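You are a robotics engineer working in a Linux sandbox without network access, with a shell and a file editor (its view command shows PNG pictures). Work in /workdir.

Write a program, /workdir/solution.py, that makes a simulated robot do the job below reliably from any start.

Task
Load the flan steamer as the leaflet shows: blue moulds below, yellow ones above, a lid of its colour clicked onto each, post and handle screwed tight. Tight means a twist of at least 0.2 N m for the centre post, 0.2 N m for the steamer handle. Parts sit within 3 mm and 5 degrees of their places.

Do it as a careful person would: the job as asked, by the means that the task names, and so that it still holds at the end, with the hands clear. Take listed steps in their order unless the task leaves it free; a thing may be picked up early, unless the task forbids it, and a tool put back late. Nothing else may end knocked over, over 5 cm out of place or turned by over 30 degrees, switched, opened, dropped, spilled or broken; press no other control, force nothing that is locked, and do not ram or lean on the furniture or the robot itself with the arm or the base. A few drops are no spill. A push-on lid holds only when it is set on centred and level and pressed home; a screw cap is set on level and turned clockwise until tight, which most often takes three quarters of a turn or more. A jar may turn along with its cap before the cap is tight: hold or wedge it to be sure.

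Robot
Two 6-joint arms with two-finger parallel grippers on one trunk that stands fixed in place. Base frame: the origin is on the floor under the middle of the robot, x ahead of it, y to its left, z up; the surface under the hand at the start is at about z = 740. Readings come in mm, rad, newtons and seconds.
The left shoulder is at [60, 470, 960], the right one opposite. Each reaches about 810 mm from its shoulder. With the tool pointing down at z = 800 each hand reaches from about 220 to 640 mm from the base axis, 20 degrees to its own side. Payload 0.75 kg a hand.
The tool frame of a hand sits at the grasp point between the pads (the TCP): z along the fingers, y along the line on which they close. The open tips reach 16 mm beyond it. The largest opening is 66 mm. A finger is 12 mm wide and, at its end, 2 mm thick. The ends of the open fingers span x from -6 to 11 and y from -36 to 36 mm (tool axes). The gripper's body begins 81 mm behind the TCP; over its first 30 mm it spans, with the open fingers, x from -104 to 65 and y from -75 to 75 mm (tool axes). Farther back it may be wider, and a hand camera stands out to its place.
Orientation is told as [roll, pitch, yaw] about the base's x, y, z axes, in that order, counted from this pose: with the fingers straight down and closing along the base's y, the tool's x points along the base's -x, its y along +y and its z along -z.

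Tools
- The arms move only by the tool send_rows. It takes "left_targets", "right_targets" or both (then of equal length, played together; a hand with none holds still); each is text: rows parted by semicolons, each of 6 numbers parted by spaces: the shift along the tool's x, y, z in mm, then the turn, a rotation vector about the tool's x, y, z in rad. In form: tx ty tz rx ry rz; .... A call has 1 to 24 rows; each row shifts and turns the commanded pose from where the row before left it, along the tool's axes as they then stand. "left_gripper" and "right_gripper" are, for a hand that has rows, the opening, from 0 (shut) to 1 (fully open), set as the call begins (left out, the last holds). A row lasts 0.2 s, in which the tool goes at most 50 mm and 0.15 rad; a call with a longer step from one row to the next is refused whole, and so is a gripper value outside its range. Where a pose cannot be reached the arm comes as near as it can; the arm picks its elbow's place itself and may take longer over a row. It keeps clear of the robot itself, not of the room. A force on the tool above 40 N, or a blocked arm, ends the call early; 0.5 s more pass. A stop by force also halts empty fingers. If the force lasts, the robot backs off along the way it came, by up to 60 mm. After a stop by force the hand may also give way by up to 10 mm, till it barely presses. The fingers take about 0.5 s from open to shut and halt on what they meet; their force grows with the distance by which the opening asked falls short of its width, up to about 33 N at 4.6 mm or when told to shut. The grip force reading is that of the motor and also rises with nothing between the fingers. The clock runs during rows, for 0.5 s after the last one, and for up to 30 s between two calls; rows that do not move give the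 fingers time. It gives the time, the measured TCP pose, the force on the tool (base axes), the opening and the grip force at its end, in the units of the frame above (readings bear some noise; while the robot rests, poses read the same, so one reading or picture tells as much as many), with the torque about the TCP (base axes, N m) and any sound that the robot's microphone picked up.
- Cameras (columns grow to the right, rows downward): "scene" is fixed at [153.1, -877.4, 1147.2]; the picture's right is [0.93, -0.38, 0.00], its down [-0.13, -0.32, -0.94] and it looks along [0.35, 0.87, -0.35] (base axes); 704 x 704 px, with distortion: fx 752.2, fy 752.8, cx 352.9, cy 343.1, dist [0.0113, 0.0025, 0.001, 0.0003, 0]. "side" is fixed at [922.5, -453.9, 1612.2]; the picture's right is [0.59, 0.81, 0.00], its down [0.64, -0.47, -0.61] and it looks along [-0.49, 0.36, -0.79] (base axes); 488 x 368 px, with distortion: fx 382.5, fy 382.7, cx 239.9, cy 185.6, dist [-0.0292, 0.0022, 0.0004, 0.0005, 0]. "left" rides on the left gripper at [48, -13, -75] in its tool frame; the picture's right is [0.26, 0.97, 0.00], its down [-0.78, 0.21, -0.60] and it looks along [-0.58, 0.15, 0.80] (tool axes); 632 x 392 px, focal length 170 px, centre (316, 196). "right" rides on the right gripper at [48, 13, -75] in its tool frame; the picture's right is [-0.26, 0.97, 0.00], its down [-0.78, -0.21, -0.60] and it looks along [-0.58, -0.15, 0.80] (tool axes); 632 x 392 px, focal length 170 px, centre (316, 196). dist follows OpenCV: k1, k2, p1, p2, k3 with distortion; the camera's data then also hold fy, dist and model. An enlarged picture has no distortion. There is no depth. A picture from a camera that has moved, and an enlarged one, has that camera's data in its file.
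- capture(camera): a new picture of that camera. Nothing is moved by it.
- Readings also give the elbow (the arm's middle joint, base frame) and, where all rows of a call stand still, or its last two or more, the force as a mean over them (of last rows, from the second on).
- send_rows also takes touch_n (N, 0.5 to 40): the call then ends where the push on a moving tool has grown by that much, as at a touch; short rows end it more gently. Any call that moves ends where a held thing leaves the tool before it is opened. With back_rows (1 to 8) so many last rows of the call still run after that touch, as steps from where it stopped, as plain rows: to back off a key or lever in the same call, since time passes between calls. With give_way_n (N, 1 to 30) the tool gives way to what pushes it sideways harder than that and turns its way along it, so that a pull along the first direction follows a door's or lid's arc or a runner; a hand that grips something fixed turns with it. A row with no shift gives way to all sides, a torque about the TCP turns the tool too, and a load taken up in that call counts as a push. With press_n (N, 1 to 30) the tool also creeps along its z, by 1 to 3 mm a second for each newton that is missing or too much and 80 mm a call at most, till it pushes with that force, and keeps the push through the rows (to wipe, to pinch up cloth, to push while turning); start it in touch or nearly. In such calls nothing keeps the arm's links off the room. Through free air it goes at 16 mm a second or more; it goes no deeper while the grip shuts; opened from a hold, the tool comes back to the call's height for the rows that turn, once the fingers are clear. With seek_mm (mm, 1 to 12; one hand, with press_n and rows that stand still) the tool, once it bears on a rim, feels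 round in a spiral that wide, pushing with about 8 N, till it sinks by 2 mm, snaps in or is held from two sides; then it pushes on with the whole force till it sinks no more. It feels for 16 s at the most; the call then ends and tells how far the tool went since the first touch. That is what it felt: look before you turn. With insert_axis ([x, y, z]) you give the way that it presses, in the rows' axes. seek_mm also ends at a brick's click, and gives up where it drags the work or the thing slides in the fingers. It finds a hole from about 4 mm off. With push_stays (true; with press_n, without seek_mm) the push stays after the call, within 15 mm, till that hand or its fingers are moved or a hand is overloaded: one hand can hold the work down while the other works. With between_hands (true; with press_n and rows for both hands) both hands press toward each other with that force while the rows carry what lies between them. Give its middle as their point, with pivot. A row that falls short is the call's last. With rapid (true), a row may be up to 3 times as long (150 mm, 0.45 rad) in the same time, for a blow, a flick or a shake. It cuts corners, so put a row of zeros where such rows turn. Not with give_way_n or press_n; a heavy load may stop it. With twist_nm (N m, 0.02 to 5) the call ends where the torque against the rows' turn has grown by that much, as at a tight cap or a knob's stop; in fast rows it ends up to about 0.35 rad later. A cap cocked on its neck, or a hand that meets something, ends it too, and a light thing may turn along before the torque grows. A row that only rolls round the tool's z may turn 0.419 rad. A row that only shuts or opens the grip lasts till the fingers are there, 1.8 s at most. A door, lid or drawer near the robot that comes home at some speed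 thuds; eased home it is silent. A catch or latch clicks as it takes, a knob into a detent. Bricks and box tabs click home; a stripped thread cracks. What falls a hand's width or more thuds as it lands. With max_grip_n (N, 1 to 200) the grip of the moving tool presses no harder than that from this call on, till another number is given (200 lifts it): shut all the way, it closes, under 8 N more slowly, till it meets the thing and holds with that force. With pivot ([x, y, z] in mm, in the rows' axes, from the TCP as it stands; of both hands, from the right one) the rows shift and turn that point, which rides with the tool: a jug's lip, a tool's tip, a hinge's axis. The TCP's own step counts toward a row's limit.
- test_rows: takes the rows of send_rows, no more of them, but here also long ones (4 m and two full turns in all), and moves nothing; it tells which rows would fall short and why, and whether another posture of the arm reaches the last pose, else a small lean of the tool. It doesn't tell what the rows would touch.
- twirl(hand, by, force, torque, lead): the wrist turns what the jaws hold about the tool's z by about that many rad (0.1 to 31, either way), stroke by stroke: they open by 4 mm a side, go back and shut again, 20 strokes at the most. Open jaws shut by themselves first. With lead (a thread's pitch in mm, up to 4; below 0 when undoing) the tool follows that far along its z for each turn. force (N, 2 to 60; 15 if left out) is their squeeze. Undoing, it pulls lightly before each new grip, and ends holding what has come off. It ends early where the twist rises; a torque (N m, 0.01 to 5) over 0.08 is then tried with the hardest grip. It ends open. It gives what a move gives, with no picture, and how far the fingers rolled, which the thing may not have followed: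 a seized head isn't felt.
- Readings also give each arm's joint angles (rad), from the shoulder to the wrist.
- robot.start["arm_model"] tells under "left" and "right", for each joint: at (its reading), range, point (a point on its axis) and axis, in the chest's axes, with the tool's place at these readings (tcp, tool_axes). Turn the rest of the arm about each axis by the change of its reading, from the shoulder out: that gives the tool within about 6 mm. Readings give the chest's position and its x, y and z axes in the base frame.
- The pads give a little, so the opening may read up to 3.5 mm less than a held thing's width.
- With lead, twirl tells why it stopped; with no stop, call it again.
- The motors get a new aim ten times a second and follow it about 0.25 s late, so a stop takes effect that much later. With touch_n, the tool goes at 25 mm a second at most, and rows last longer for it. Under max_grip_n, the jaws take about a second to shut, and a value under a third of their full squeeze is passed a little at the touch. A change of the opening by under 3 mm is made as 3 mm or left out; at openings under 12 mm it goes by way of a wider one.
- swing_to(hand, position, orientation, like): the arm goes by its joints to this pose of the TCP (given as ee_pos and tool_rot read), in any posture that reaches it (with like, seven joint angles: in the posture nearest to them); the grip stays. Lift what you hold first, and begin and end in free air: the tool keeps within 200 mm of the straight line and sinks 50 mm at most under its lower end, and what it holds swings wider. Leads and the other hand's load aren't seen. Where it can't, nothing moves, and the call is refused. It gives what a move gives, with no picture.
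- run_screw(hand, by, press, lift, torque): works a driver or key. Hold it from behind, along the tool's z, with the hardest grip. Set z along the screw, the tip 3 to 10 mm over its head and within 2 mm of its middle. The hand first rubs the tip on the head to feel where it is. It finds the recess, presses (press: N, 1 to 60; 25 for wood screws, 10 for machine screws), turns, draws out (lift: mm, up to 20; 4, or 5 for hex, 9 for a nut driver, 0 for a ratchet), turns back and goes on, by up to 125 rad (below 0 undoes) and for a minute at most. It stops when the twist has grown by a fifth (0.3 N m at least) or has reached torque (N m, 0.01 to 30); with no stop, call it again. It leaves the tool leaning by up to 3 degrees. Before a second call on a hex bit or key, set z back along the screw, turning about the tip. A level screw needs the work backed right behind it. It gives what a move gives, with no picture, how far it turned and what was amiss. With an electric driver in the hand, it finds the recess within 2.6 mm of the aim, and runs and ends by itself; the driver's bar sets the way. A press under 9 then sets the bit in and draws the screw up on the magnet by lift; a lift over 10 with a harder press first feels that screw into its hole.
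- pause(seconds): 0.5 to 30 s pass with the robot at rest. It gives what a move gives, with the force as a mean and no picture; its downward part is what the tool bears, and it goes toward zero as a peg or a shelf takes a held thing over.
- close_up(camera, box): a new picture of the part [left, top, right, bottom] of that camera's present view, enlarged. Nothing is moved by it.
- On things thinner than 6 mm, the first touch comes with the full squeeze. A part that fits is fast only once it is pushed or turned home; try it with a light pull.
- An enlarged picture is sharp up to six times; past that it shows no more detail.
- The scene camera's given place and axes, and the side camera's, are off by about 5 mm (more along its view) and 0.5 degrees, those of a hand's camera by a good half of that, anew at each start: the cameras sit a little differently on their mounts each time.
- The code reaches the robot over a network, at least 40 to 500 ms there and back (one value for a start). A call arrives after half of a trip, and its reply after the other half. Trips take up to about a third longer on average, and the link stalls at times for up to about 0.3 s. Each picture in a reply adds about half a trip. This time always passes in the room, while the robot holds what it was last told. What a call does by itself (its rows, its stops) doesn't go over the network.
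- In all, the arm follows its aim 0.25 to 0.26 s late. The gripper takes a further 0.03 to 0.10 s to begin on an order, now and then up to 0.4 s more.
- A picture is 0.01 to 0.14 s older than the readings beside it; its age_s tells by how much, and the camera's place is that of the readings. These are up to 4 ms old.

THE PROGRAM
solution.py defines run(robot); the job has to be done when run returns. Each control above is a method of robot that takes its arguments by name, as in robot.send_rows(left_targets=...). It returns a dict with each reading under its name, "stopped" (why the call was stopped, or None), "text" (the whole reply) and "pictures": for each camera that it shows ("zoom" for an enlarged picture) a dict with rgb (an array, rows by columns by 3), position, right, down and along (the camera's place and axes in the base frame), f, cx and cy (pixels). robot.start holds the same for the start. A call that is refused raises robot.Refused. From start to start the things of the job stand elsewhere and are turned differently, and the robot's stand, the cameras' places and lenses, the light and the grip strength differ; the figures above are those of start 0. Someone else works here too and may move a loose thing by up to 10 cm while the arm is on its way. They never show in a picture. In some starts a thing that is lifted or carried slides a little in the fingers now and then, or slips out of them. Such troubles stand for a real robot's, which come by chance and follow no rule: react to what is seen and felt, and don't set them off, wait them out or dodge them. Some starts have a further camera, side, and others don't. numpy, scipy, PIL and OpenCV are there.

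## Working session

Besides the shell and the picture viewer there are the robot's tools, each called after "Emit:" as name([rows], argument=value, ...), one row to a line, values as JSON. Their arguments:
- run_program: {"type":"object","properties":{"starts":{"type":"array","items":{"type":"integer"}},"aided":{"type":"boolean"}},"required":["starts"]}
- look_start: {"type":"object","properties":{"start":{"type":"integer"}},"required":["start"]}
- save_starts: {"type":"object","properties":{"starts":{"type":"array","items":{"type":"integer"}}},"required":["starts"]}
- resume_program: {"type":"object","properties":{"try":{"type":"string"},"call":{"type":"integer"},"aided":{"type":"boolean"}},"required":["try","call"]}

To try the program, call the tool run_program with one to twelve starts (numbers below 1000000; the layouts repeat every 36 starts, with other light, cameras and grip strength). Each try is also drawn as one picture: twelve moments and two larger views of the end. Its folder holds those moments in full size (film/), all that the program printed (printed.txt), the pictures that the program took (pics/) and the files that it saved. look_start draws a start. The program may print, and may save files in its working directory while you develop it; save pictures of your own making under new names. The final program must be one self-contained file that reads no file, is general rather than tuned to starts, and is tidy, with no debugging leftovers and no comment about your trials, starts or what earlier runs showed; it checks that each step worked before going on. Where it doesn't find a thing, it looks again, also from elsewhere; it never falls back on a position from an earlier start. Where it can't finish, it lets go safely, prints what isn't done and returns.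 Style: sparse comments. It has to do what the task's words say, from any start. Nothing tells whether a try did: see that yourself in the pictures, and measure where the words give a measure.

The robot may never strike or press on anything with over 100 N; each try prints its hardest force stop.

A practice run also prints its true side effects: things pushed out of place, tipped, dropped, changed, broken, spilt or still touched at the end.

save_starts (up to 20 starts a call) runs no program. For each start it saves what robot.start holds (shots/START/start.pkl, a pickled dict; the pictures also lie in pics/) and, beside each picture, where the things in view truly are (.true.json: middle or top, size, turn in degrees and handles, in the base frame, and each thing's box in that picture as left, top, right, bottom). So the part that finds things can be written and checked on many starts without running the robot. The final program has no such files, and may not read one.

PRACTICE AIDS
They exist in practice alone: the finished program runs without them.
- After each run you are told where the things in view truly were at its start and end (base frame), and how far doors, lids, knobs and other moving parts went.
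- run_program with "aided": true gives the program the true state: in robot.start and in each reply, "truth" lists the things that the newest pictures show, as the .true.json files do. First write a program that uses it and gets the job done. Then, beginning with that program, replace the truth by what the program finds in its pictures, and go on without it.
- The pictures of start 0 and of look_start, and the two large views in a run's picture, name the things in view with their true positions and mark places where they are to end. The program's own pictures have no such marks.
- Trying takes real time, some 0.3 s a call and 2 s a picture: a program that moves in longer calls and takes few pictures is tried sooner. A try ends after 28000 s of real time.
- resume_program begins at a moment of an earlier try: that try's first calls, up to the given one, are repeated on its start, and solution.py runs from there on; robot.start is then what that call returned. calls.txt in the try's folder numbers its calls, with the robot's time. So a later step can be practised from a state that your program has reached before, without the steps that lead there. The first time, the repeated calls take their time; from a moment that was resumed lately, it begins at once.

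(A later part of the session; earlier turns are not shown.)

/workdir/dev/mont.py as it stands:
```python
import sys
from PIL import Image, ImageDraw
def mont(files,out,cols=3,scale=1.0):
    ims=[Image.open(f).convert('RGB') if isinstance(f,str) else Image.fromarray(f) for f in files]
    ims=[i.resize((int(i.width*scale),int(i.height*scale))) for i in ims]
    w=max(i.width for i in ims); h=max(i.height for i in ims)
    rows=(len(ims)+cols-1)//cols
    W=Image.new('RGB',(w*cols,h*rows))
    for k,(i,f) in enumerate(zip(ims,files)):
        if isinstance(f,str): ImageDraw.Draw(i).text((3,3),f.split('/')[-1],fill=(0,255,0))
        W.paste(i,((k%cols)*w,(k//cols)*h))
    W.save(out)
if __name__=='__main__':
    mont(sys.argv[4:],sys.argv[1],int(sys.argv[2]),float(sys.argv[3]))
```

```bash
cd /workdir/runs; ls -l --time-style=full-iso 020_start0/v001.jpg 020_start0/log.txt 020_start1/v001.jpg 020_start1/log.txt 020_start0/film.png 020_start1/film.png | cut -c30-; grep MARK 020_start0/log.txt | tail -1;  grep "MARK\|MOUNT\|RELAY\|TROUBLE\|ALIGN" 020_start0/log.txt | cut -c1-90 | head -60
```

```text
747 1970-01-01 00:00:00.000000000 +0000 020_start0/film.png
331 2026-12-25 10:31:28.462324454 +0000 020_start0/log.txt
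072 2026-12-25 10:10:15.473546097 +0000 020_start0/v001.jpg
203 1970-01-01 00:00:00.000000000 +0000 020_start1/film.png
704 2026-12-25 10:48:13.874380111 +0000 020_start1/log.txt
850 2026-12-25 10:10:15.354845308 +0000 020_start1/v001.jpg
MARK setting a blue lid in its place call 637 t 784.7 {'swing_to': (26, 32), 'send_rows': (366, 879), 'capture': (61, 64), 'close_up': (184, 184)}
MARK finding the parts call 73 t 77.5 {'swing_to': (2, 2), 'send_rows': (27, 55), 'capture
MOUNT rack [ 505.  -186.8  741. ] right tilt 25.0 [ 0.  0. 18.]
TROUBLE the rack slipped out of the fingers
MARK setting a rack in its place call 95 t 109.3 {'swing_to': (3, 3), 'send_rows': (40, 86
MOUNT rack [489.6 -87.2 758.6] right tilt 25.0 [ 0.  0. 18.]
MARK setting a rack in its place call 122 t 143.4 {'swing_to': (3, 3), 'send_rows': (56, 1
ALIGN left 0.0 2.75 12.65
MARK turning the rack call 134 t 161.2 {'swing_to': (3, 3), 'send_rows': (64, 150), 'captu
MOUNT blue mould [ 312.8 -151.2  740.4] right tilt 15.0 [-27.  -46.8   3. ]
MARK setting a blue mould in its place call 154 t 184.6 {'swing_to': (3, 3), 'send_rows': 
MOUNT blue mould [317.7 178.9 738.2] left tilt 15.0 [-27.   46.8   3. ]
MARK setting a blue mould in its place call 178 t 209.8 {'swing_to': (3, 3), 'send_rows': 
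MOUNT blue mould [366.4 409.6 740.5] left tilt 10.0 [54.  0.  3.]
MARK setting a blue mould in its place call 201 t 233.2 {'swing_to': (3, 3), 'send_rows': 
MOUNT blue lid [ 579.5 -378.   737.2] right tilt 15.0 [ 0.   0.  40.3]
MARK setting a blue lid in its place call 228 t 265.7 {'swing_to': (3, 3), 'send_rows': (1
RELAY blue lid [ 307.7 -368.9  736.8] right [ 384.  -164.3  740. ]
MARK setting a blue lid in its place call 244 t 284.9 {'swing_to': (3, 3), 'send_rows': (1
MOUNT blue lid [ 385.4 -160.4  745.3] left tilt 30.0 [ 0.   0.  40.3]
TROUBLE the left hand can't reach [ 400. -162.  771.]
MARK setting a blue lid in its place call 254 t 300.5 {'swing_to': (4, 5), 'send_rows': (1
MOUNT blue lid [ 401.4 -164.   740.8] left tilt 35.0 [ 0.   0.  40.3]
TROUBLE the blue lid is not where it was
MARK setting a blue lid in its place call 265 t 315.2 {'swing_to': (5, 7), 'send_rows': (1
MOUNT blue lid [ 385.8 -159.   738.7] left tilt 30.0 [ 0.   0.  40.3]
TROUBLE the left hand can't reach [ 400. -161.  789.]
MARK setting a blue lid in its place call 271 t 329.8 {'swing_to': (6, 9), 'send_rows': (1
MOUNT blue lid [ 401.4 -162.8  740.2] left tilt 35.0 [ 0.   0.  40.3]
TROUBLE the blue lid is not where it was
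MARK setting a blue lid in its place call 282 t 344.8 {'swing_to': (7, 10), 'send_rows': (
MOUNT blue lid [ 385.8 -159.1  739. ] left tilt 30.0 [ 0.   0.  40.3]
TROUBLE the left hand can't reach [ 400. -162.  789.]
MARK setting a blue lid in its place call 288 t 359.4 {'swing_to': (8, 12), 'send_rows': (
MOUNT blue lid [ 401.2 -163.4  740.4] left tilt 35.0 [ 0.   0.  40.3]
TROUBLE the blue lid is not where it was
MARK setting a blue lid in its place call 302 t 378.9 {'swing_to': (9, 13), 'send_rows': (
MOUNT blue lid [ 384.1 -159.6  739.4] left tilt 30.0 [ 0.   0.  40.3]
TROUBLE the left hand can't reach [ 401. -161.  789.]
MARK setting a blue lid in its place call 308 t 395.0 {'swing_to': (10, 13), 'send_rows': 
MOUNT blue lid [ 402.4 -162.6  740.2] left tilt 35.0 [ 0.   0.  40.3]
TROUBLE the blue lid is not where it was
MARK setting a blue lid in its place call 319 t 410.3 {'swing_to': (11, 14), 'send_rows': 
MOUNT blue lid [ 385.9 -159.2  739.3] left tilt 30.0 [ 0.   0.  40.3]
TROUBLE the left hand can't reach [ 401. -161.  788.]
MARK setting a blue lid in its place call 325 t 426.5 {'swing_to': (12, 15), 'send_rows': 
MOUNT blue lid [ 401.9 -162.5  739.4] left tilt 35.0 [ 0.   0.  40.3]
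TROUBLE the blue lid is not where it was
MARK setting a blue lid in its place call 336 t 441.5 {'swing_to': (13, 16), 'send_rows': 
MOUNT blue lid [ 386.  -159.1  738.1] left tilt 30.0 [ 0.   0.  40.3]
TROUBLE the left hand can't reach [ 400. -162.  770.]
MARK setting a blue lid in its place call 344 t 459.5 {'swing_to': (14, 16), 'send_rows': 
MOUNT blue lid [ 401.3 -163.5  739.8] left tilt 35.0 [ 0.   0.  40.3]
TROUBLE the steamer is not where it was
MARK setting a blue lid in its place call 370 t 484.8 {'swing_to': (15, 18), 'send_rows': 
MOUNT blue lid [ 394.9 -129.8  739.4] left tilt 25.0 [ 0.   0.  40.3]
TROUBLE the steamer is not where it was
MARK setting a blue lid in its place call 395 t 512.4 {'swing_to': (16, 19), 'send_rows': 
MOUNT blue lid [ 396.3 -129.1  739.8] left tilt 25.0 [ 0.   0.  40.3]
TROUBLE the steamer is not where it was
MARK setting a blue lid in its place call 424 t 542.9 {'swing_to': (17, 20), 'send_rows': 
```

View /workdir/runs/020_start0/film.png

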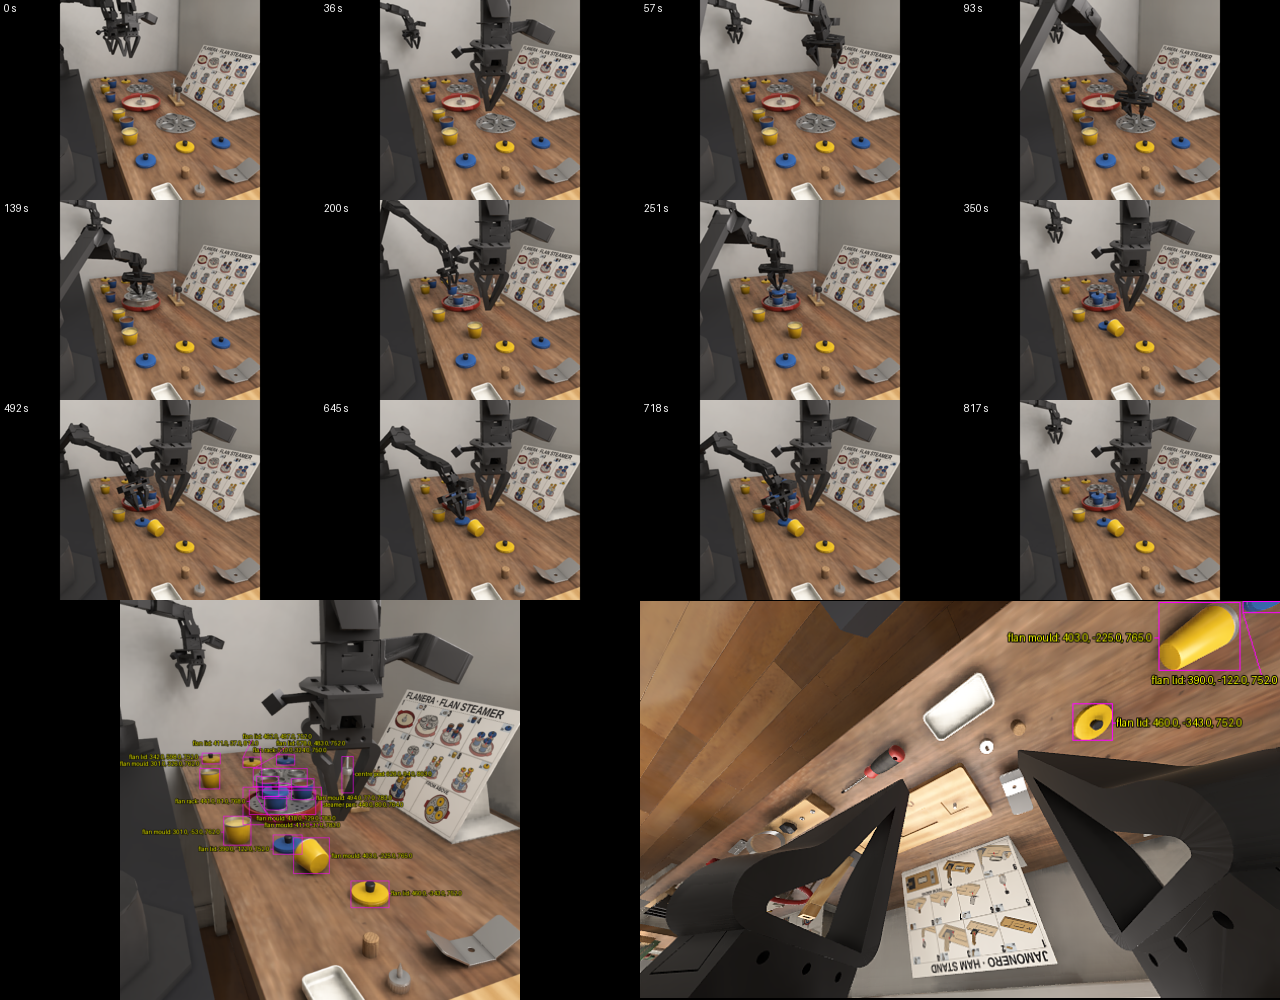

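```bash
cd /workdir/runs; awk '/MARK.*call 201/,/MARK.*call 271/' 020_start0/log.txt | grep -v "TEXT\|^   slid" | cut -c1-150; echo; awk '/MARK.*call 370/,/MARK.*call 395/' 020_start0/log.txt | grep -v "TEXT\|^   slid" | cut -c1-150
```

```text
MARK setting a blue mould in its place call 201 t 233.2 {'swing_to': (3, 3), 'send_rows': (103, 239), 'capture': (27, 30), 'close_up': (68, 70)}
MOUNT blue lid [ 579.5 -378.   737.2] right tilt 15.0 [ 0.   0.  40.3]
  move l 18 [-1.3  0.9  1.1] dq [-5. -7.  2.  0.  0. -4.] by [-1086. -1145.  1077.    28.   246.   -81.] F [-0.4, -0.7, -3.6]
  move r 14 [-3.7 -1.5 -1.1] dq [-2. -5. 12.  3.  1. -7.] by [ 458.  971. -584.   -2. -641.   -5.] F [-6.2, -0.9, 2.2]
  v093 sight blue lid | [ 580.3 -376.4  740.6] lean 0.3 yaw -0.3 sh 0.95 n 147
  move r 3 [ 0.1 -0.8 -0.2] dq [-2.  4. -9.  2. 13.  0.] by [  4.  64.  -7.   0. -64.   0.] F [-6.1, -1.8, 2.0]
  v094 sight blue lid | [ 580.  -375.7  740.7] lean 0.5 yaw -0.2 sh 0.93 n 195
  move r 2 [2.5 1.1 3.3] dq [ 2. -4. -4. -3. -1.  4.] by [  3.  35.   9.   0. -49.   0.] F [0.9, -0.3, 2.6]
gripped blue lid 14.8 32.5
  move r 3 [-0.2 -0.6 -1.1] dq [-2.  1.  3.  4. -5. -4.] by [  0. -50.  -5.   0.  55.   0.] F [2.3, 1.1, -4.0]
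  v095 held blue lid | [ 580.5 -375.1  765.2] lean 0.6 yaw -0.3 sh 0.97 n 139
  move r 16 [-3.4  0.4 -1.6] dq [  5.  -6.  18.  -1. -11.   2.] by [ 770.  207. -615.   -8.  413.  -40.] F [-6.3, -9.1, 0.1]
  v096 held blue lid | [414.3  26.5 823. ] lean 0.8 yaw 46.3 sh 0.86 n 114
  v097 family rack 3 | [441.6  72.1 758. ] lean 1.2 yaw -5.6 sh 0.62 n 321
  v098 seated | [409.9  28.9 762.1] lean 1.6 yaw -0.3 sh 0.66 n 77
   play [-0.4  0.6 -0. ]
   off [ 3.8 -2.9 20.5  0.5 -1.2]
  move r 3 [ 0.6 -1.  -1.4] dq [-2.  4. -4.  2.  4.  1.] by [  2.  38. -36.  14.  22.  28.] F [-6.1, -8.6, -0.2]
  v099 held blue lid | [411.1  28.4 809.8] lean 1.7 yaw 44.4 sh 0.92 n 114
  v100 family rack 4 | [441.7  71.7 758.4] lean 0.1 yaw -5.9 sh 0.74 n 286
  v101 seated | [409.7  28.9 761.4] lean 0.9 yaw -0.7 sh 0.28 n 56
   off [ 1.5 -0.4  8.   0.1  1.8]
  move r 2 [ 1.4  0.6 -3. ] dq [ -2.  13. -15.   1.   5.   1.] by [ 10. -29.  57. -22. -52.  17.] F [7.7, 10.1, -2.2]
  v102 held blue lid | [411.   29.8 807.6] lean 0.7 yaw 44.1 sh 0.88 n 111
  v103 family rack 4 | [441.8  71.8 758. ] lean 0.2 yaw -6.0 sh 0.74 n 281
  v104 seated | [410.1  29.  761.2] lean 0.1 yaw -0.8 sh 0.42 n 38
   off [ 1.4  0.9  6.2  0.8 -0.2]
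  move r 2 [ 0.4 -0.6 -1.7] dq [-1.  5. -4.  0.  3.  0.] by [  1.   2. -15.   0.  25.   0.] F [-6.1, -9.0, 0.5]
  v105 held blue lid | [410.   28.3 808.4] lean 0.5 yaw 44.1 sh 0.90 n 115
  v106 family rack 4 | [441.9  71.8 758.1] lean 0.0 yaw -6.0 sh 0.74 n 288
  v107 seated | [411.7  28.1 761.2] lean 0.0 yaw -0.7 sh 0.69 n 26
   off [ 0.2 -0.5  7.   0.2  0.5]
  move r 3 [1.1 0.9 1.8] dq [ 0. -3.  1.  0. -5.  2.] by [  0.   7.  18.   0. -30.   0.] F [0.8, -0.3, 4.4]
   down 0 -0.22 [0.8, -0.3, 4.4]
  v108 held blue lid | [410.9  29.7 801.2] lean 0.6 yaw 44.0 sh 0.87 n 115
  v109 family rack 4 | [441.7  71.4 757.2] lean 0.0 yaw -6.1 sh 0.74 n 292
  v110 seated | [411.1  27.9 760.4] lean 0.0 yaw -0.9 sh 0.71 n 28
   off [ 1.4  1.2  0.6  0.8 -0.1]
   press 8 [-0.6 -1.6 -1.1] [-0.1, 0.6, 9.6] False
   press 15 [-1.8 -2.7 -2.6] [0.7, 0.1, 17.4] False
   press 21 [-2.8 -4.2 -5.2] [-1.4, -1.7, 21.5] True
  v111 held blue lid | [408.9  26.8 798.7] lean 4.4 yaw 42.7 sh 0.89 n 114
  v112 family rack 1 | [442.3  72.1 759.9] lean 4.1 yaw -5.6 sh 0.82 n 249
   skew -1.6 4.04
  move r 4 [-0.3  0.4 -0.7] dq [  1.   7. -11.   0.  10.   0.] by [  0. -44. -64.   0. 107.   0.] F [0.3, 0.5, -2.3]
  v113 family rack 4 | [442.3  72.5 758.7] lean 0.0 yaw -5.7 sh 0.70 n 372
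  v114 check blue lid | [411.6  29.5 801.2] lean 0.0 yaw 42.7 sh 0.87 n 182
   placed [ 1.4  0.2 -0.7 -0.  -0.1  0. ]
TRUTH pan(440.0 80.0 740.0 y-90.0 t0.0) mould(418.0 129.0 761.0 y-84.0 t0.0) mould(411.0 37.0 761.0 y-87.0 t0.0) mould(494.0 77.0 761.0 y-89.0 t0.0) r
MARK setting a blue lid in its place call 228 t 265.7 {'swing_to': (3, 3), 'send_rows': (120, 282), 'capture': (27, 30), 'close_up': (78, 80)}
RELAY blue lid [ 307.7 -368.9  736.8] right [ 384.  -164.3  740. ]
  move r 13 [3.4 0.1 2.6] dq [-7. -7. -4.  6. -2. -5.] by [-576. -832. 1618.   15. -658.  -34.] F [-0.6, 1.0, 1.9]
  v115 sight blue lid | [ 310.2 -368.4  740.6] lean 0.4 yaw 2.3 sh 0.91 n 148
  move r 3 [2.1 0.  0.8] dq [-5. -1. -3.  6. -2. -1.] by [   7.  114.   19.  -11. -127.    0.] F [0.8, 0.3, 2.6]
  v116 sight blue lid | [ 309.6 -368.   740.8] lean 0.3 yaw 2.3 sh 0.72 n 190
  move r 2 [ 0.7 -1.  -0.5] dq [-2.  0.  2. -6. -7.  4.] by [  9.   0.   5. -13.   0.  22.] F [1.2, -0.9, 2.6]
  v117 sight blue lid | [ 310.  -368.4  740.5] lean 0.4 yaw 2.2 sh 0.73 n 187
  move r 2 [0.7 0.6 1.1] dq [ 0. -4.  0.  2. -1.  0.] by [  2.  74.   0.   0. -67.   0.] F [0.8, -0.5, 2.4]
gripped blue lid 14.8 32.4
  move r 3 [0.6 1.3 0.3] dq [ -1.   0.  -2.  12.  -1. -16.] by [  2. -94.  -8.   0. 102.   0.] F [-0.3, -0.8, -4.8]
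  v118 held blue lid | [ 309.2 -367.1  767.1] lean 0.2 yaw 2.6 sh 0.98 n 130
  move r 10 [-4.5 -2.2 -3.1] dq [  4.  -2.  18.  -1. -12.   3.] by [ 361.  419. -704.   12.  284.  -40.] F [-2.3, -1.7, 2.3]
  v119 held blue lid | [ 377.6 -171.4  754.4] lean 13.3 yaw 23.4 sh 0.52 n 141
  move r 3 [-0.9  0.2  1.2] dq [  3.  -5.   2. -10.   1.  10.] by [ -57.  -47.  169.  291. -310. -329.] F [3.9, 3.9, -2.1]
   touch 7 8.23 [3.9, 3.9, -2.1]
  move r 2 [1.4 4.  4.3] dq [ 5. -8. -2.  1. -5. -1.] by [ -3.  20.  -2.  20. -16. -22.] F [-4.1, -0.3, 7.5]
   touch 1 5.28 [-4.1, -0.3, 7.5]
  move r 4 [-0.4 -2.3 -0.4] dq [-3. -1.  2. -3.  5.  7.] by [   0. -106.  -11.  -63.  113.   70.] F [0.1, -0.4, -4.2]
TRUTH pan(440.0 80.0 740.0 y-90.0 t0.0) mould(418.0 129.0 761.0 y-84.0 t0.0) mould(411.0 37.0 761.0 y-87.0 t0.0) mould(494.0 77.0 761.0 y-89.0 t0.0) r
MARK setting a blue lid in its place call 244 t 284.9 {'swing_to': (3, 3), 'send_rows': (131, 301), 'capture': (27, 30), 'close_up': (83, 86)}
MOUNT blue lid [ 385.4 -160.4  745.3] left tilt 30.0 [ 0.   0.  40.3]
  move r 15 [-0.2  0.7  0.7] dq [ 2. -5.  2.  0. -1. -4.] by [-987. -744.  155. -234.  872.  304.] F [0.3, 1.6, -3.6]
  move l 23 [-1.2  2.4 -6.6] dq [ -1.  13. -11.   2.  17.   2.] by [ 1456.  1420. -1413.   -28.  -525.   125.] F [-6.1, 12.5, 0.6]
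  v120 sight blue lid | [ 402.1 -162.4  741.2] lean 0.2 yaw 25.3 sh 0.92 n 160
  move l 3 [ 6.6 -5.7  7.4] dq [ -5.  21. -56.   2.   5.  -2.] by [ -19.  105. -128.    0.    0.  -29.] F [1.7, -3.9, 1.4]
  v121 sight blue lid | [ 401.8 -163.   741.2] lean 0.1 yaw 25.7 sh 0.94 n 205
  move l 2 [-1.4 -1.5 -1. ] dq [  4.  12. -20.  -4.  10.   0.] by [  5. -12.  34.   0.  11.   0.] F [6.5, -9.6, -2.9]
  v122 sight blue lid | [ 401.5 -164.1  741.1] lean 0.2 yaw 25.9 sh 0.93 n 209
TROUBLE the left hand can't reach [ 400. -162.  771.]
  move l 4 [ 0.7 -0.6  8.6] dq [  0. -23.  21.   0. -10.   2.] by [  0. -54. -42.   0.  96.   0.] F [3.5, -6.6, -2.3]
TRUTH pan(440.0 80.0 740.0 y-90.0 t0.0) mould(418.0 129.0 761.0 y-84.0 t0.0) mould(411.0 37.0 761.0 y-87.0 t0.0) mould(494.0 77.0 761.0 y-89.0 t0.0) r
MARK setting a blue lid in its place call 254 t 300.5 {'swing_to': (4, 5), 'send_rows': (137, 325), 'capture': (27, 30), 'close_up': (86, 90)}
MOUNT blue lid [ 401.4 -164.   740.8] left tilt 35.0 [ 0.   0.  40.3]
  move l 4 [2.6 1.5 4.9] dq [-3. -9.  2. -5.  5.  7.] by [  -3.  -82.  268.    0. -283.   19.] F [-0.5, 0.2, 2.2]
  v123 sight blue lid | [ 402.4 -162.6  741.1] lean 0.1 yaw 25.8 sh 0.91 n 176
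  move l 3 [-0.2 -1.1  5.2] dq [  0. -10.   4.   3.  -1.   4.] by [  2.  52.  12.   0. -62.   0.] F [0.9, -1.8, 2.0]
  v124 sight blue lid | [ 401.8 -163.   741.1] lean 0.2 yaw 25.9 sh 0.93 n 204
TROUBLE the blue lid is not where it was
  move l 4 [ 0.2  1.2 -2.3] dq [ 0.  5. -4. -2.  8.  2.] by [  0. -70. -16.   0.  85.   0.] F [0.4, -1.1, -4.2]
  move l 22 [-1.8 -0.2  0.5] dq [ -4. -11.   7.   2.  -2.  -8.] by [-1431. -1364.  1336.    36.   636.  -132.] F [-3.5, -2.1, -2.6]
  move r 11 [-1.1 -1.  -1.5] dq [ 2.  2.  2. -5.  4.  9.] by [ 981.  487. -273.    8. -419.  -49.] F [-3.8, -3.1, -0.9]
  v125 found blue lid 0.92 | [ 385.8 -159.   738.7] lean 1.0 yaw -0.0 sh 0.95 n 99
TRUTH pan(440.0 80.0 740.0 y-90.0 t0.0) mould(418.0 129.0 761.0 y-84.0 t0.0) mould(411.0 37.0 761.0 y-87.0 t0.0) mould(494.0 77.0 761.0 y-89.0 t0.0) r
MARK setting a blue lid in its place call 265 t 315.2 {'swing_to': (5, 7), 'send_rows': (143, 351), 'capture': (28, 31), 'close_up': (89, 93)}
MOUNT blue lid [ 385.8 -159.   738.7] left tilt 30.0 [ 0.   0.  40.3]
  move r 11 [-1.3  2.2 -0.6] dq [  7. -10.  10.   0.  -6.   6.] by [-985. -484.  270.   -3.  416.   43.] F [0.1, 0.6, -3.3]
  move l 23 [-2.   1.7 -1.2] dq [  1. -15.  33.   1. -18.   6.] by [ 1467.  1422. -1415.   -93.  -518.   251.] F [-1.9, 4.6, 1.8]
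  v126 sight blue lid | [ 401.4 -162.8  740.2] lean 0.1 yaw -0.0 sh 0.92 n 158
TROUBLE the left hand can't reach [ 400. -161.  789.]
  move l 4 [ 0.9  1.9 -1.8] dq [-1.  3. -3. -2.  8.  0.] by [  1. -48. -56.   0. 104.   0.] F [-0.3, 0.2, -2.6]
TRUTH pan(440.0 80.0 740.0 y-90.0 t0.0) mould(418.0 129.0 761.0 y-84.0 t0.0) mould(411.0 37.0 761.0 y-87.0 t0.0) mould(494.0 77.0 761.0 y-89.0 t0.0) r
MARK setting a blue lid in its place call 271 t 329.8 {'swing_to': (6, 9), 'send_rows': (147, 378), 'capture': (28, 31), 'close_up': (90, 95)}

MARK setting a blue lid in its place call 370 t 484.8 {'swing_to': (15, 18), 'send_rows': (205, 541), 'capture': (37, 40), 'close_up': (113, 117)}
MOUNT blue lid [ 394.9 -129.8  739.4] left tilt 25.0 [ 0.   0.  40.3]
  move l 12 [-0.9  0.4  2.1] dq [ 1. -7.  4.  0. -2.  3.] by [-239. -703.  429. -342.  625.  529.] F [-0.5, 0.1, -2.9]
  v161 pan | [449.9  70.2 738.6] lean 0.5 yaw 0.0 sh 0.69 n 243
  v162 pan | [450.3  70.3 738.7] lean 0.4 yaw -0.0 sh 0.73 n 224
heading 2.0
  move l 12 [ 0.7 -0.  -0.7] dq [-2. -1.  6.  4. -8. -2.] by [ 302.  807. -704.   -4. -325.   22.] F [1.2, -2.6, 1.8]
  v163 sight blue lid | [ 396.5 -130.9  740.7] lean 0.1 yaw -15.0 sh 0.87 n 173
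  move l 3 [-0.9  1.8 -1.3] dq [ 0. -3.  8. -2.  2. -2.] by [  0.  52.  -6.   0. -44.   0.] F [-5.6, 10.8, 2.3]
  v164 sight blue lid | [ 396.4 -130.2  740.6] lean 0.0 yaw -14.9 sh 0.94 n 202
  move l 2 [ 0.9 -1.7  3.5] dq [ 0. -5.  0.  0. -5.  0.] by [  0.  33.  -4.   0. -34.   0.] F [-0.1, -0.2, 2.0]
gripped blue lid 15.0 33.6
  move l 3 [ 0.  -2.3  0.5] dq [  0.   6. -13.   7.   2.  -7.] by [  0. -41.  -3.   0.  44.   0.] F [5.4, -10.1, -2.7]
  v165 held blue lid | [ 396.4 -133.   765.9] lean 0.4 yaw -15.2 sh 0.93 n 135
  move l 9 [1.4 0.1 2.4] dq [ -1.   2. -13.  -2.  15.   4.] by [-353. -451.  671.   38. -221.  -39.] F [7.2, -7.3, -1.5]
  v166 held blue lid | [505.8  72.2 825. ] lean 0.7 yaw 4.2 sh 0.99 n 75
  v167 family rack 1 | [449.7  70.3 757.5] lean 0.5 yaw -2.9 sh 0.87 n 98
  v168 seated | [502.8  67.7 760.9] lean 0.0 yaw -30.3 sh 0.79 n 23
   off [ 3.   4.2 23.5 -0.4  1.1]
  move l 3 [ 0.9  1.  -1.5] dq [-2.  7. -8. -3.  8.  8.] by [   4.   21.   17.   31.  -43. -100.] F [0.5, -1.2, 1.9]
  v169 held blue lid | [503.7  68.9 808.6] lean 0.3 yaw 0.1 sh 0.94 n 63
  v170 family rack 1 | [450.3  70.5 756.6] lean 0.0 yaw -3.6 sh 0.97 n 34
TROUBLE the steamer is not where it was
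  move l 4 [-1.1 -0.9 -0.2] dq [ 1. -2.  5.  2. -6.  1.] by [ -1. -66. -44.   0. 110.   0.] F [0.2, 0.4, -3.7]
  v171 held blue lid | [502.4  68.8 852.8] lean 0.2 yaw -0.2 sh 0.96 n 138
  move l 9 [-2.1 -0.3 -2.5] dq [  3.  -4.  17.   0. -16.  -5.] by [ 347.  481. -587.  -54.  105.  122.] F [-6.9, 11.5, 1.5]
  v172 held blue lid | [ 393.9 -128.9  755.5] lean 0.2 yaw -15.4 sh 0.92 n 136
  move l 2 [-2.4  1.5 -1.9] dq [ 2.  5. -8.  0. 18.  0.] by [ -3.  24. -20.   0.   0.   0.] F [-6.7, 12.0, 1.9]
   touch 7 5.12 [-6.7, 12.0, 1.9]
  move l 2 [-2.   0.8 -1.6] dq [ 2.  2. -1.  0.  7.  6.] by [ -2.   4.  11.   0. -31.   0.] F [-3.9, 4.4, 4.5]
   touch 1 -0.58 [-3.9, 4.4, 4.5]
  move l 2 [ 0.3 -0.4  3.8] dq [-0. -7.  2.  0.  3.  1.] by [ -2.   7.   0.   0. -16.   0.] F [0.4, -2.0, 7.8]
   touch -4 -0.21 [0.4, -2.0, 7.8]
  move l 4 [0.6 1.3 0.2] dq [-2. -2.  2.  0.  3.  0.] by [  0. -70.  -9.   0.  79.   0.] F [-1.1, 1.1, -3.1]
TRUTH pan(440.0 80.0 740.0 y-90.0 t0.0) mould(418.0 129.0 761.0 y-84.0 t0.0) mould(411.0 37.0 761.0 y-87.0 t0.0) mould(494.0 77.0 761.0 y-89.0 t0.0) r
MARK setting a blue lid in its place call 395 t 512.4 {'swing_to': (16, 19), 'send_rows': (220, 568), 'capture': (40, 43), 'close_up': (119, 123)}
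```

```bash
cd /workdir/runs/020_start0; python ../../dev/mont.py /tmp/m.jpg 3 0.8 v097.jpg v100.jpg v101.jpg v107.jpg v124.jpg v166.jpg v167.jpg v168.jpg v170.jpg; cd ..; grep "MARK\|MOUNT\|RELAY\|TROUBLE\|ALIGN" 020_start1/log.txt | cut -c1-90 | head -50
```

```text
MARK finding the parts call 106 t 115.9 {'swing_to': (2, 1), 'send_rows': (36, 81), 'captu
MOUNT rack [507.2 -61.4 741.8] left tilt 25.0 [ 0.  0. 18.]
MARK setting a rack in its place call 130 t 144.0 {'swing_to': (2, 1), 'send_rows': (50, 1
ALIGN left 0.0 2.75 33.33
MARK turning the rack call 141 t 155.5 {'swing_to': (2, 1), 'send_rows': (57, 135), 'captu
MOUNT blue mould [ 358.6 -110.8  740.8] left tilt 20.0 [-27.  -46.8   3. ]
MARK setting a blue mould in its place call 160 t 173.8 {'swing_to': (2, 1), 'send_rows': 
MOUNT blue mould [299.2 268.5 740.8] left tilt 10.0 [54.  0.  3.]
MARK setting a blue mould in its place call 179 t 192.2 {'swing_to': (2, 1), 'send_rows': 
MOUNT blue mould [319.3 501.1 739.8] left tilt 5.0 [-27.   46.8   3. ]
MARK setting a blue mould in its place call 200 t 214.1 {'swing_to': (2, 1), 'send_rows': 
MOUNT blue lid [ 602.9 -272.8  738.7] right tilt 35.0 [ 0.   0.  40.3]
MARK setting a blue lid in its place call 229 t 249.7 {'swing_to': (2, 1), 'send_rows': (1
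RELAY blue lid [ 334.8 -232.9  739.2] right [ 336.  -164.3  740. ]
MARK setting a blue lid in its place call 244 t 267.8 {'swing_to': (2, 1), 'send_rows': (1
MOUNT blue lid [ 337.2 -164.2  741.7] left tilt 25.0 [ 0.   0.  40.3]
TROUBLE the steamer is not where it was
MARK setting a blue lid in its place call 272 t 303.5 {'swing_to': (3, 3), 'send_rows': (1
TROUBLE the blue lid can't be taken where it lies
MARK setting a blue lid in its place call 281 t 340.8 {'swing_to': (4, 5), 'send_rows': (1
MOUNT blue lid [498.7 169.3 799.9] left tilt 15.0 [ 0.   0.  40.3]
TROUBLE the steamer is not where it was
MARK setting a blue lid in its place call 300 t 366.5 {'swing_to': (5, 7), 'send_rows': (1
MOUNT blue lid [474.1 -50.6 779.6] left tilt 20.0 [ 0.   0.  40.3]
TROUBLE the blue lid is not where it was
MARK setting a blue lid in its place call 312 t 385.4 {'swing_to': (6, 8), 'send_rows': (1
TROUBLE the blue lid can't be taken where it lies
MARK setting a blue lid in its place call 318 t 414.3 {'swing_to': (7, 11), 'send_rows': (
MOUNT blue lid [467.3 -54.7 777.7] left tilt 20.0 [ 0.   0.  40.3]
TROUBLE the steamer is not where it was
TROUBLE the left hand was stopped in row 8 (left hand): the force on the tool passed its l
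MARK setting a blue lid in its place call 346 t 453.5 {'swing_to': (9, 13), 'send_rows': (
MOUNT blue lid [525.4 -34.  779. ] left tilt 25.0 [ 0.   0.  40.3]
TROUBLE the blue lid is not where it was
MARK setting a blue lid in its place call 358 t 473.5 {'swing_to': (10, 15), 'send_rows': 
TROUBLE the blue lid can't be taken where it lies
MARK setting a blue lid in its place call 364 t 504.4 {'swing_to': (11, 17), 'send_rows': 
TROUBLE the blue lid can't be taken where it lies
MARK setting a blue lid in its place call 369 t 536.2 {'swing_to': (12, 19), 'send_rows': 
TROUBLE the blue lid can't be taken where it lies
MARK setting a blue lid in its place call 375 t 567.4 {'swing_to': (13, 21), 'send_rows': 
TROUBLE the blue lid can't be taken where it lies
MARK setting a blue lid in its place call 380 t 599.0 {'swing_to': (14, 23), 'send_rows': 
TROUBLE the blue lid can't be taken where it lies
MARK setting a blue lid in its place call 386 t 634.0 {'swing_to': (15, 25), 'send_rows': 
TROUBLE the blue lid can't be taken where it lies
MARK setting a blue lid in its place call 391 t 667.4 {'swing_to': (16, 27), 'send_rows': 
TROUBLE the blue lid can't be taken where it lies
MARK setting a blue lid in its place call 396 t 700.4 {'swing_to': (17, 28), 'send_rows': 
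TROUBLE the blue lid can't be taken where it lies
```

View /tmp/m.jpg

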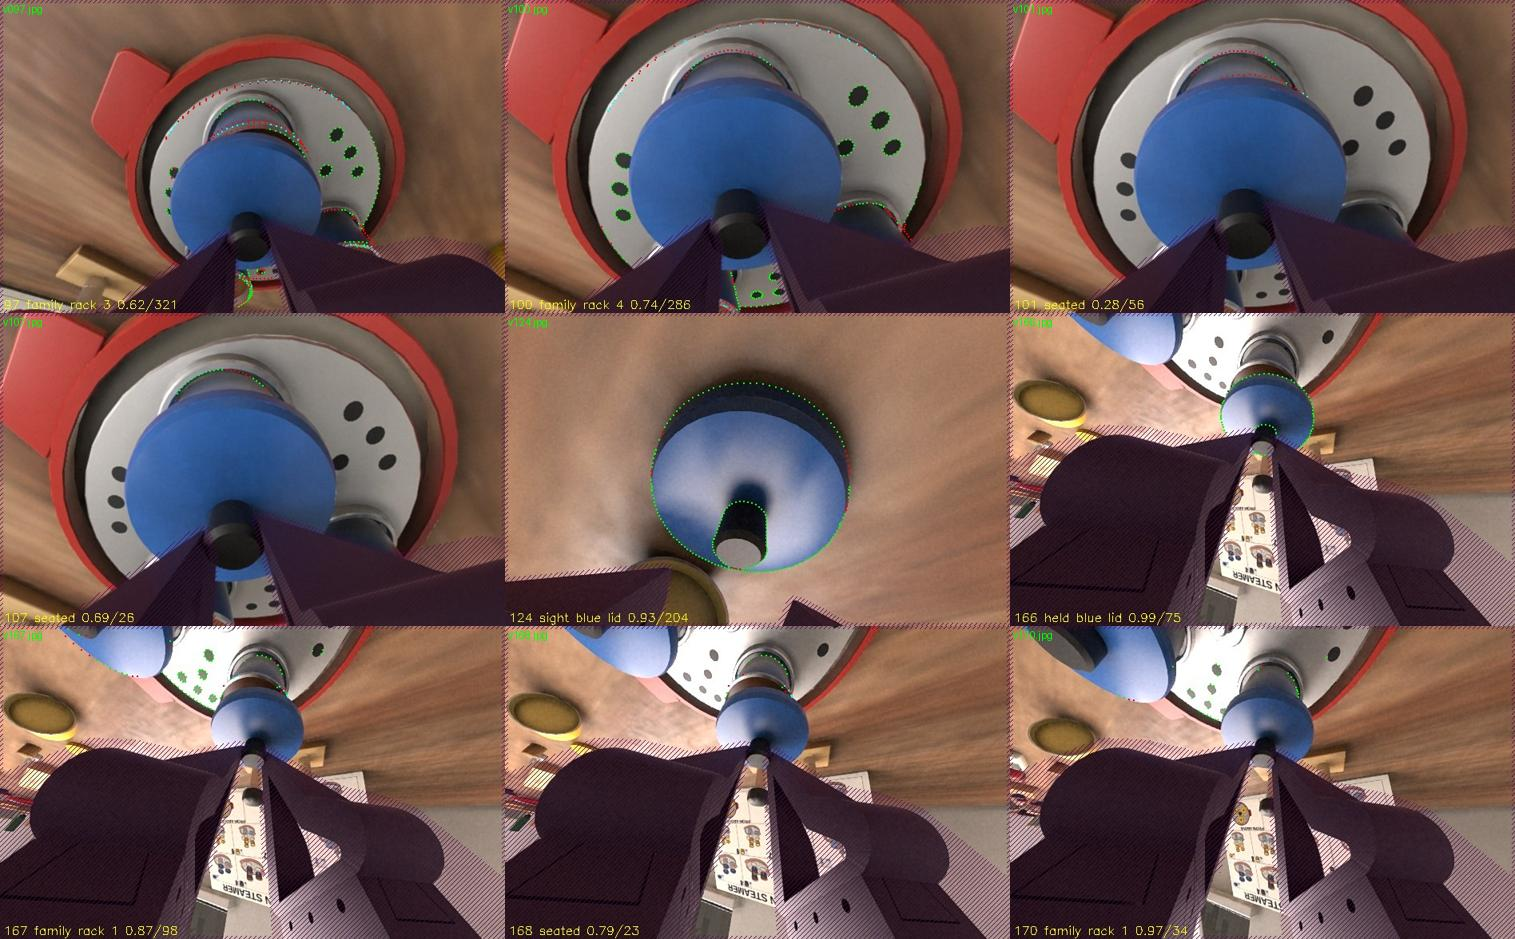

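```bash
cd /workdir/runs; for s in 0 1; do grep "TRUTH\|skew\|heading\|shift" 020_start$s/log.txt | sed 's/TRUTH.*rack/rack/' | cut -c1-60 | head -24; done; awk '/MARK.*call 244/,/MARK.*call 272/' 020_start1/log.txt | grep -v "TEXT\|^   slid" | cut -c1-150 | tail -32;  awk '/MARK.*call 73 /,/MARK.*call 134/' 020_start0/log.txt | grep -v "TEXT\|^   slid\|  move" | cut -c1-150
```

```text
heading -4.0
heading -1.0
shift [  0.4 -21.4  -0.1]
TRUTH pan(440.0 80.0 740.0 y-90.0 t0.0)
TRUTH pan(440.0 80.0 740.0 y-90.0 t0.0)
rack(440.0 80.0 758.0 y18.0 t0.0)
   skew 0.04
rack(441.0 81.0 758.0 y29.0 t0.0)
rack(440.0 81.0 758.0 y29.0 t0.0)
rack(440.0 80.0 758.0 y28.0 t0.0)
rack(441.0 81.0 758.0 y26.0 t0.0)
   skew -1.6 4.04
rack(441.0 81.0 758.0 y26.0 t0.0) lid(411.0 37.0 800.0 y-55.
rack(441.0 81.0 758.0 y26.0 t0.0) lid(411.0 37.0 800.0 y-55.
rack(441.0 81.0 758.0 y26.0 t0.0) lid(411.0 37.0 800.0 y-55.
rack(441.0 81.0 758.0 y26.0 t0.0) lid(411.0 37.0 800.0 y-55.
rack(441.0 81.0 758.0 y26.0 t0.0) lid(411.0 37.0 800.0 y-55.
rack(441.0 81.0 758.0 y26.0 t0.0) lid(411.0 37.0 800.0 y-55.
rack(441.0 81.0 758.0 y26.0 t0.0) lid(411.0 37.0 800.0 y-55.
rack(441.0 81.0 758.0 y26.0 t0.0) lid(411.0 37.0 800.0 y-55.
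rack(441.0 81.0 758.0 y26.0 t0.0) lid(411.0 37.0 800.0 y-55.
rack(441.0 81.0 758.0 y26.0 t0.0) lid(411.0 37.0 800.0 y-55.
rack(441.0 81.0 758.0 y26.0 t0.0) lid(411.0 37.0 800.0 y-55.
rack(441.0 81.0 758.0 y26.0 t0.0) lid(411.0 37.0 800.0 y-55.
heading 1.0
heading -1.0
shift [  5.8 -18.7  -0. ]
TRUTH pan(440.0 180.0 740.0 y-90.0 t0.0)
rack(440.0 180.0 758.0 y-5.0 t0.0)
   skew -0.05
rack(440.0 181.0 758.0 y28.0 t0.0)
rack(440.0 181.0 758.0 y28.0 t0.0)
rack(441.0 181.0 758.0 y26.0 t0.0)
rack(441.0 181.0 758.0 y26.0 t0.0)
   skew -5.09 4.62
   skew -2.98 2.45
   skew -2.85 0.18
rack(440.0 181.0 758.0 y29.0 t0.0) lid(412.0 137.0 800.0 y-1
rack(440.0 181.0 758.0 y29.0 t0.0) lid(412.0 137.0 800.0 y-1
   skew 1.7 0.0
rack(440.0 181.0 758.0 y30.0 t0.0) lid(492.0 180.0 800.0 y14
heading 2.0
rack(440.0 181.0 758.0 y30.0 t0.0) lid(492.0 180.0 800.0 y14
rack(440.0 181.0 758.0 y31.0 t0.0) lid(413.0 136.0 800.0 y-1
heading 1.0
rack(440.0 181.0 758.0 y31.0 t0.0) lid(413.0 136.0 800.0 y-1
rack(440.0 181.0 758.0 y31.0 t0.0) lid(413.0 136.0 800.0 y-1
rack(440.0 181.0 758.0 y31.0 t0.0) lid(413.0 136.0 800.0 y-1
  v125 family rack 3 | [444.9 170.9 756.4] lean 0.2 yaw -0.2 sh 0.71 n 157
  v126 seated | [498.8 170.9 759.3] lean 0.0 yaw 6.2 sh 0.65 n 79
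   play [-0.1  0.2 -0.1]
   off [13.8 -1.8 24.9 -1.2 -0.3]
  move l 3 [-0.   0.2  0.4] dq [ 1. -1. -0. -4.  2.  7.] by [ 23.   5.  51. -61. -35.  95.] F [1.6, -0.2, 1.7]
  v127 held blue lid | [499.  171.1 808.8] lean 0.4 yaw 46.4 sh 0.96 n 55
  v128 family rack 4 | [444.3 170.7 757.1] lean 0.7 yaw -0.2 sh 0.67 n 200
  v129 seated | [497.6 170.6 760.9] lean 0.0 yaw 6.3 sh 0.64 n 32
   off [ 1.3 -0.   7.8  0.6  0.6]
  move l 2 [-0.  -0.1 -0.6] dq [ 0.  2. -1.  1.  0. -6.] by [ -2. -12.  23.  11. -29.   0.] F [4.9, -3.9, -2.8]
  v130 held blue lid | [497.6 171.  809.2] lean 1.0 yaw 46.5 sh 0.88 n 50
  v131 family rack 4 | [444.4 170.9 757.7] lean 0.3 yaw -0.5 sh 0.63 n 194
  v132 seated | [495.5 171.7 760.9] lean 0.0 yaw 5.9 sh 0.26 n 25
   off [-0.6  0.2  8.  -0.7 -0.3]
  move l 3 [ 1.3 -0.9  1.4] dq [-0. -1. -1.  1. -4. -3.] by [ -3.  27. -13.  12.   0. -21.] F [-5.8, 3.1, 2.4]
   down 0 -0.58 [-5.8, 3.1, 2.4]
  v133 held blue lid | [499.7 169.9 800.3] lean 0.2 yaw 45.9 sh 0.98 n 46
  v134 family rack 4 | [444.8 170.5 757.3] lean 0.0 yaw -0.3 sh 0.64 n 195
  v135 seated | [495.2 170.  761. ] lean 0.0 yaw 6.2 sh 0.13 n 37
   off [ 1.4 -0.6 -0.9 -0.2  0.6]
   press 8 [-1.1  0.3 -0.8] [-1.2, 1.2, 8.9] False
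   press 15 [-0.6  1.8 -1.6] [1.3, -0.5, 16.1] False
   press 21 [-1.6  3.1 -1.9] [3.0, -1.2, 21.1] True
  v136 held blue lid | [498.2 171.7 799.9] lean 1.2 yaw 47.2 sh 0.94 n 48
  v137 family rack 4 | [445.2 170.1 756.6] lean 0.0 yaw 0.7 sh 0.65 n 194
   skew 1.7 0.0
  move l 4 [ 1.3  0.6 -0.6] dq [-2.  2.  0. -2. -5.  1.] by [  0. -80. -35.  10. 115.   0.] F [-1.0, 0.8, -3.7]
  v138 family rack 4 | [444.9 171.  756.8] lean 0.0 yaw 0.8 sh 0.67 n 57
TROUBLE the steamer is not where it was
  move l 4 [0.1 0.4 0.4] dq [-2. -1. -0.  5.  1. -3.] by [  2. -67. -59.   0. 126.   0.] F [-0.4, 0.4, -3.9]
TRUTH pan(440.0 180.0 740.0 y-90.0 t0.0) mould(492.0 180.0 761.0 y-64.0 t0.0) mould(413.0 136.0 761.0 y-54.0 t0.0) mould(412.0 226.0 761.0 y155.0 t0.0
MARK setting a blue lid in its place call 272 t 303.5 {'swing_to': (3, 3), 'send_rows': (138, 362), 'capture': (36, 44), 'close_up': (95, 104)}
MARK finding the parts call 73 t 77.5 {'swing_to': (2, 2), 'send_rows': (27, 55), 'capture': (23, 25), 'close_up': (21, 17)}
MOUNT rack [ 505.  -186.8  741. ] right tilt 25.0 [ 0.  0. 18.]
  v024 family pan 1 | [440.3  72.7 742.4] lean 0.4 yaw -4.0 sh 0.89 n 308
  v025 family pan 1 | [440.5  72.1 740.3] lean 0.3 yaw -3.6 sh 0.93 n 272
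  v026 sight rack | [ 506.9 -178.2  741.2] lean 0.5 yaw -37.0 sh 0.92 n 240
  v027 sight rack | [ 506.9 -177.8  741.5] lean 0.5 yaw -37.0 sh 0.95 n 274
  v028 sight rack | [ 507.2 -177.4  741.6] lean 0.4 yaw -36.9 sh 0.95 n 288
gripped rack 20.7 33.1
  v029 held rack | [ 503.9 -180.2  761.3] lean 1.0 yaw -37.0 sh 0.95 n 240
TROUBLE the rack slipped out of the fingers
  v030 found rack 0.66 | [489.6 -87.2 758.6] lean 8.6 yaw -29.2 sh 0.66 n 305
TRUTH pan(440.0 80.0 740.0 y-90.0 t0.0)
MARK setting a rack in its place call 95 t 109.3 {'swing_to': (3, 3), 'send_rows': (40, 86), 'capture': (24, 26), 'close_up': (28, 24)}
MOUNT rack [489.6 -87.2 758.6] right tilt 25.0 [ 0.  0. 18.]
  v031 family pan 1 | [439.7  73.1 740.5] lean 0.1 yaw -3.3 sh 0.85 n 307
  v032 family pan 1 | [440.1  73.2 740.9] lean 0.1 yaw -3.2 sh 0.90 n 262
  v033 sight rack | [476.9 -84.1 755.4] lean 10.4 yaw -30.7 sh 0.92 n 213
  v034 sight rack | [477.9 -85.  756. ] lean 10.6 yaw -30.7 sh 0.94 n 264
gripped rack 21.1 32.6
  v035 held rack | [476.1 -83.9 777.6] lean 10.6 yaw -30.8 sh 0.95 n 227
  v036 held rack | [434.9  75.  804.3] lean 0.7 yaw -13.0 sh 0.94 n 200
  v037 family pan 3 | [440.1  73.2 740. ] lean 0.0 yaw -3.2 sh 0.00 n 0
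   off [-5.2  1.8 45.6 -0.4  0.5]
  v038 held rack | [439.4  72.6 792.6] lean 0.1 yaw -13.4 sh 0.93 n 245
   off [-0.7 -0.6 33.9  0.   0.1]
  v039 held rack | [439.1  71.8 790.9] lean 0.4 yaw -13.4 sh 0.92 n 245
   off [-1.1 -1.4 32.2 -0.3  0.3]
  v040 held rack | [440.8  73.  793. ] lean 0.1 yaw -13.4 sh 0.95 n 246
   off [ 0.7 -0.2 34.3 -0.1 -0.1]
   down 0 28.03 [1.0, 0.3, 7.1]
  v041 held rack | [440.3  71.7 758.3] lean 1.5 yaw -13.7 sh 0.97 n 179
   off [ 0.2 -1.5 -0.4 -1.2  0.9]
  v042 check rack | [439.9  72.1 758. ] lean 0.2 yaw -13.6 sh 0.93 n 236
   placed [-0.2 -1.1 -0.7 -0.1  0.2  0. ]
TRUTH pan(440.0 80.0 740.0 y-90.0 t0.0) rack(440.0 80.0 758.0 y18.0 t0.0)
MARK setting a rack in its place call 122 t 143.4 {'swing_to': (3, 3), 'send_rows': (56, 125), 'capture': (26, 28), 'close_up': (37, 35)}
ALIGN left 0.0 2.75 12.65
  v043 family rack 1 | [447.6  69.8 759.2] lean 0.4 yaw -12.1 sh 0.91 n 205
  v044 family rack 1 | [448.   69.6 760.2] lean 0.4 yaw -12.1 sh 0.92 n 240
gripped rack 20.9 33.4
  v045 family rack 1 | [448.6  70.3 760.2] lean 0.4 yaw -0.9 sh 0.89 n 190
  v046 family rack 1 | [448.4  69.8 760. ] lean 0.5 yaw -1.0 sh 0.88 n 217
   skew 0.04
TRUTH pan(440.0 80.0 740.0 y-90.0 t0.0) rack(441.0 81.0 758.0 y29.0 t0.0)
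MARK turning the rack call 134 t 161.2 {'swing_to': (3, 3), 'send_rows': (64, 150), 'capture': (26, 28), 'close_up': (41, 39)}
```

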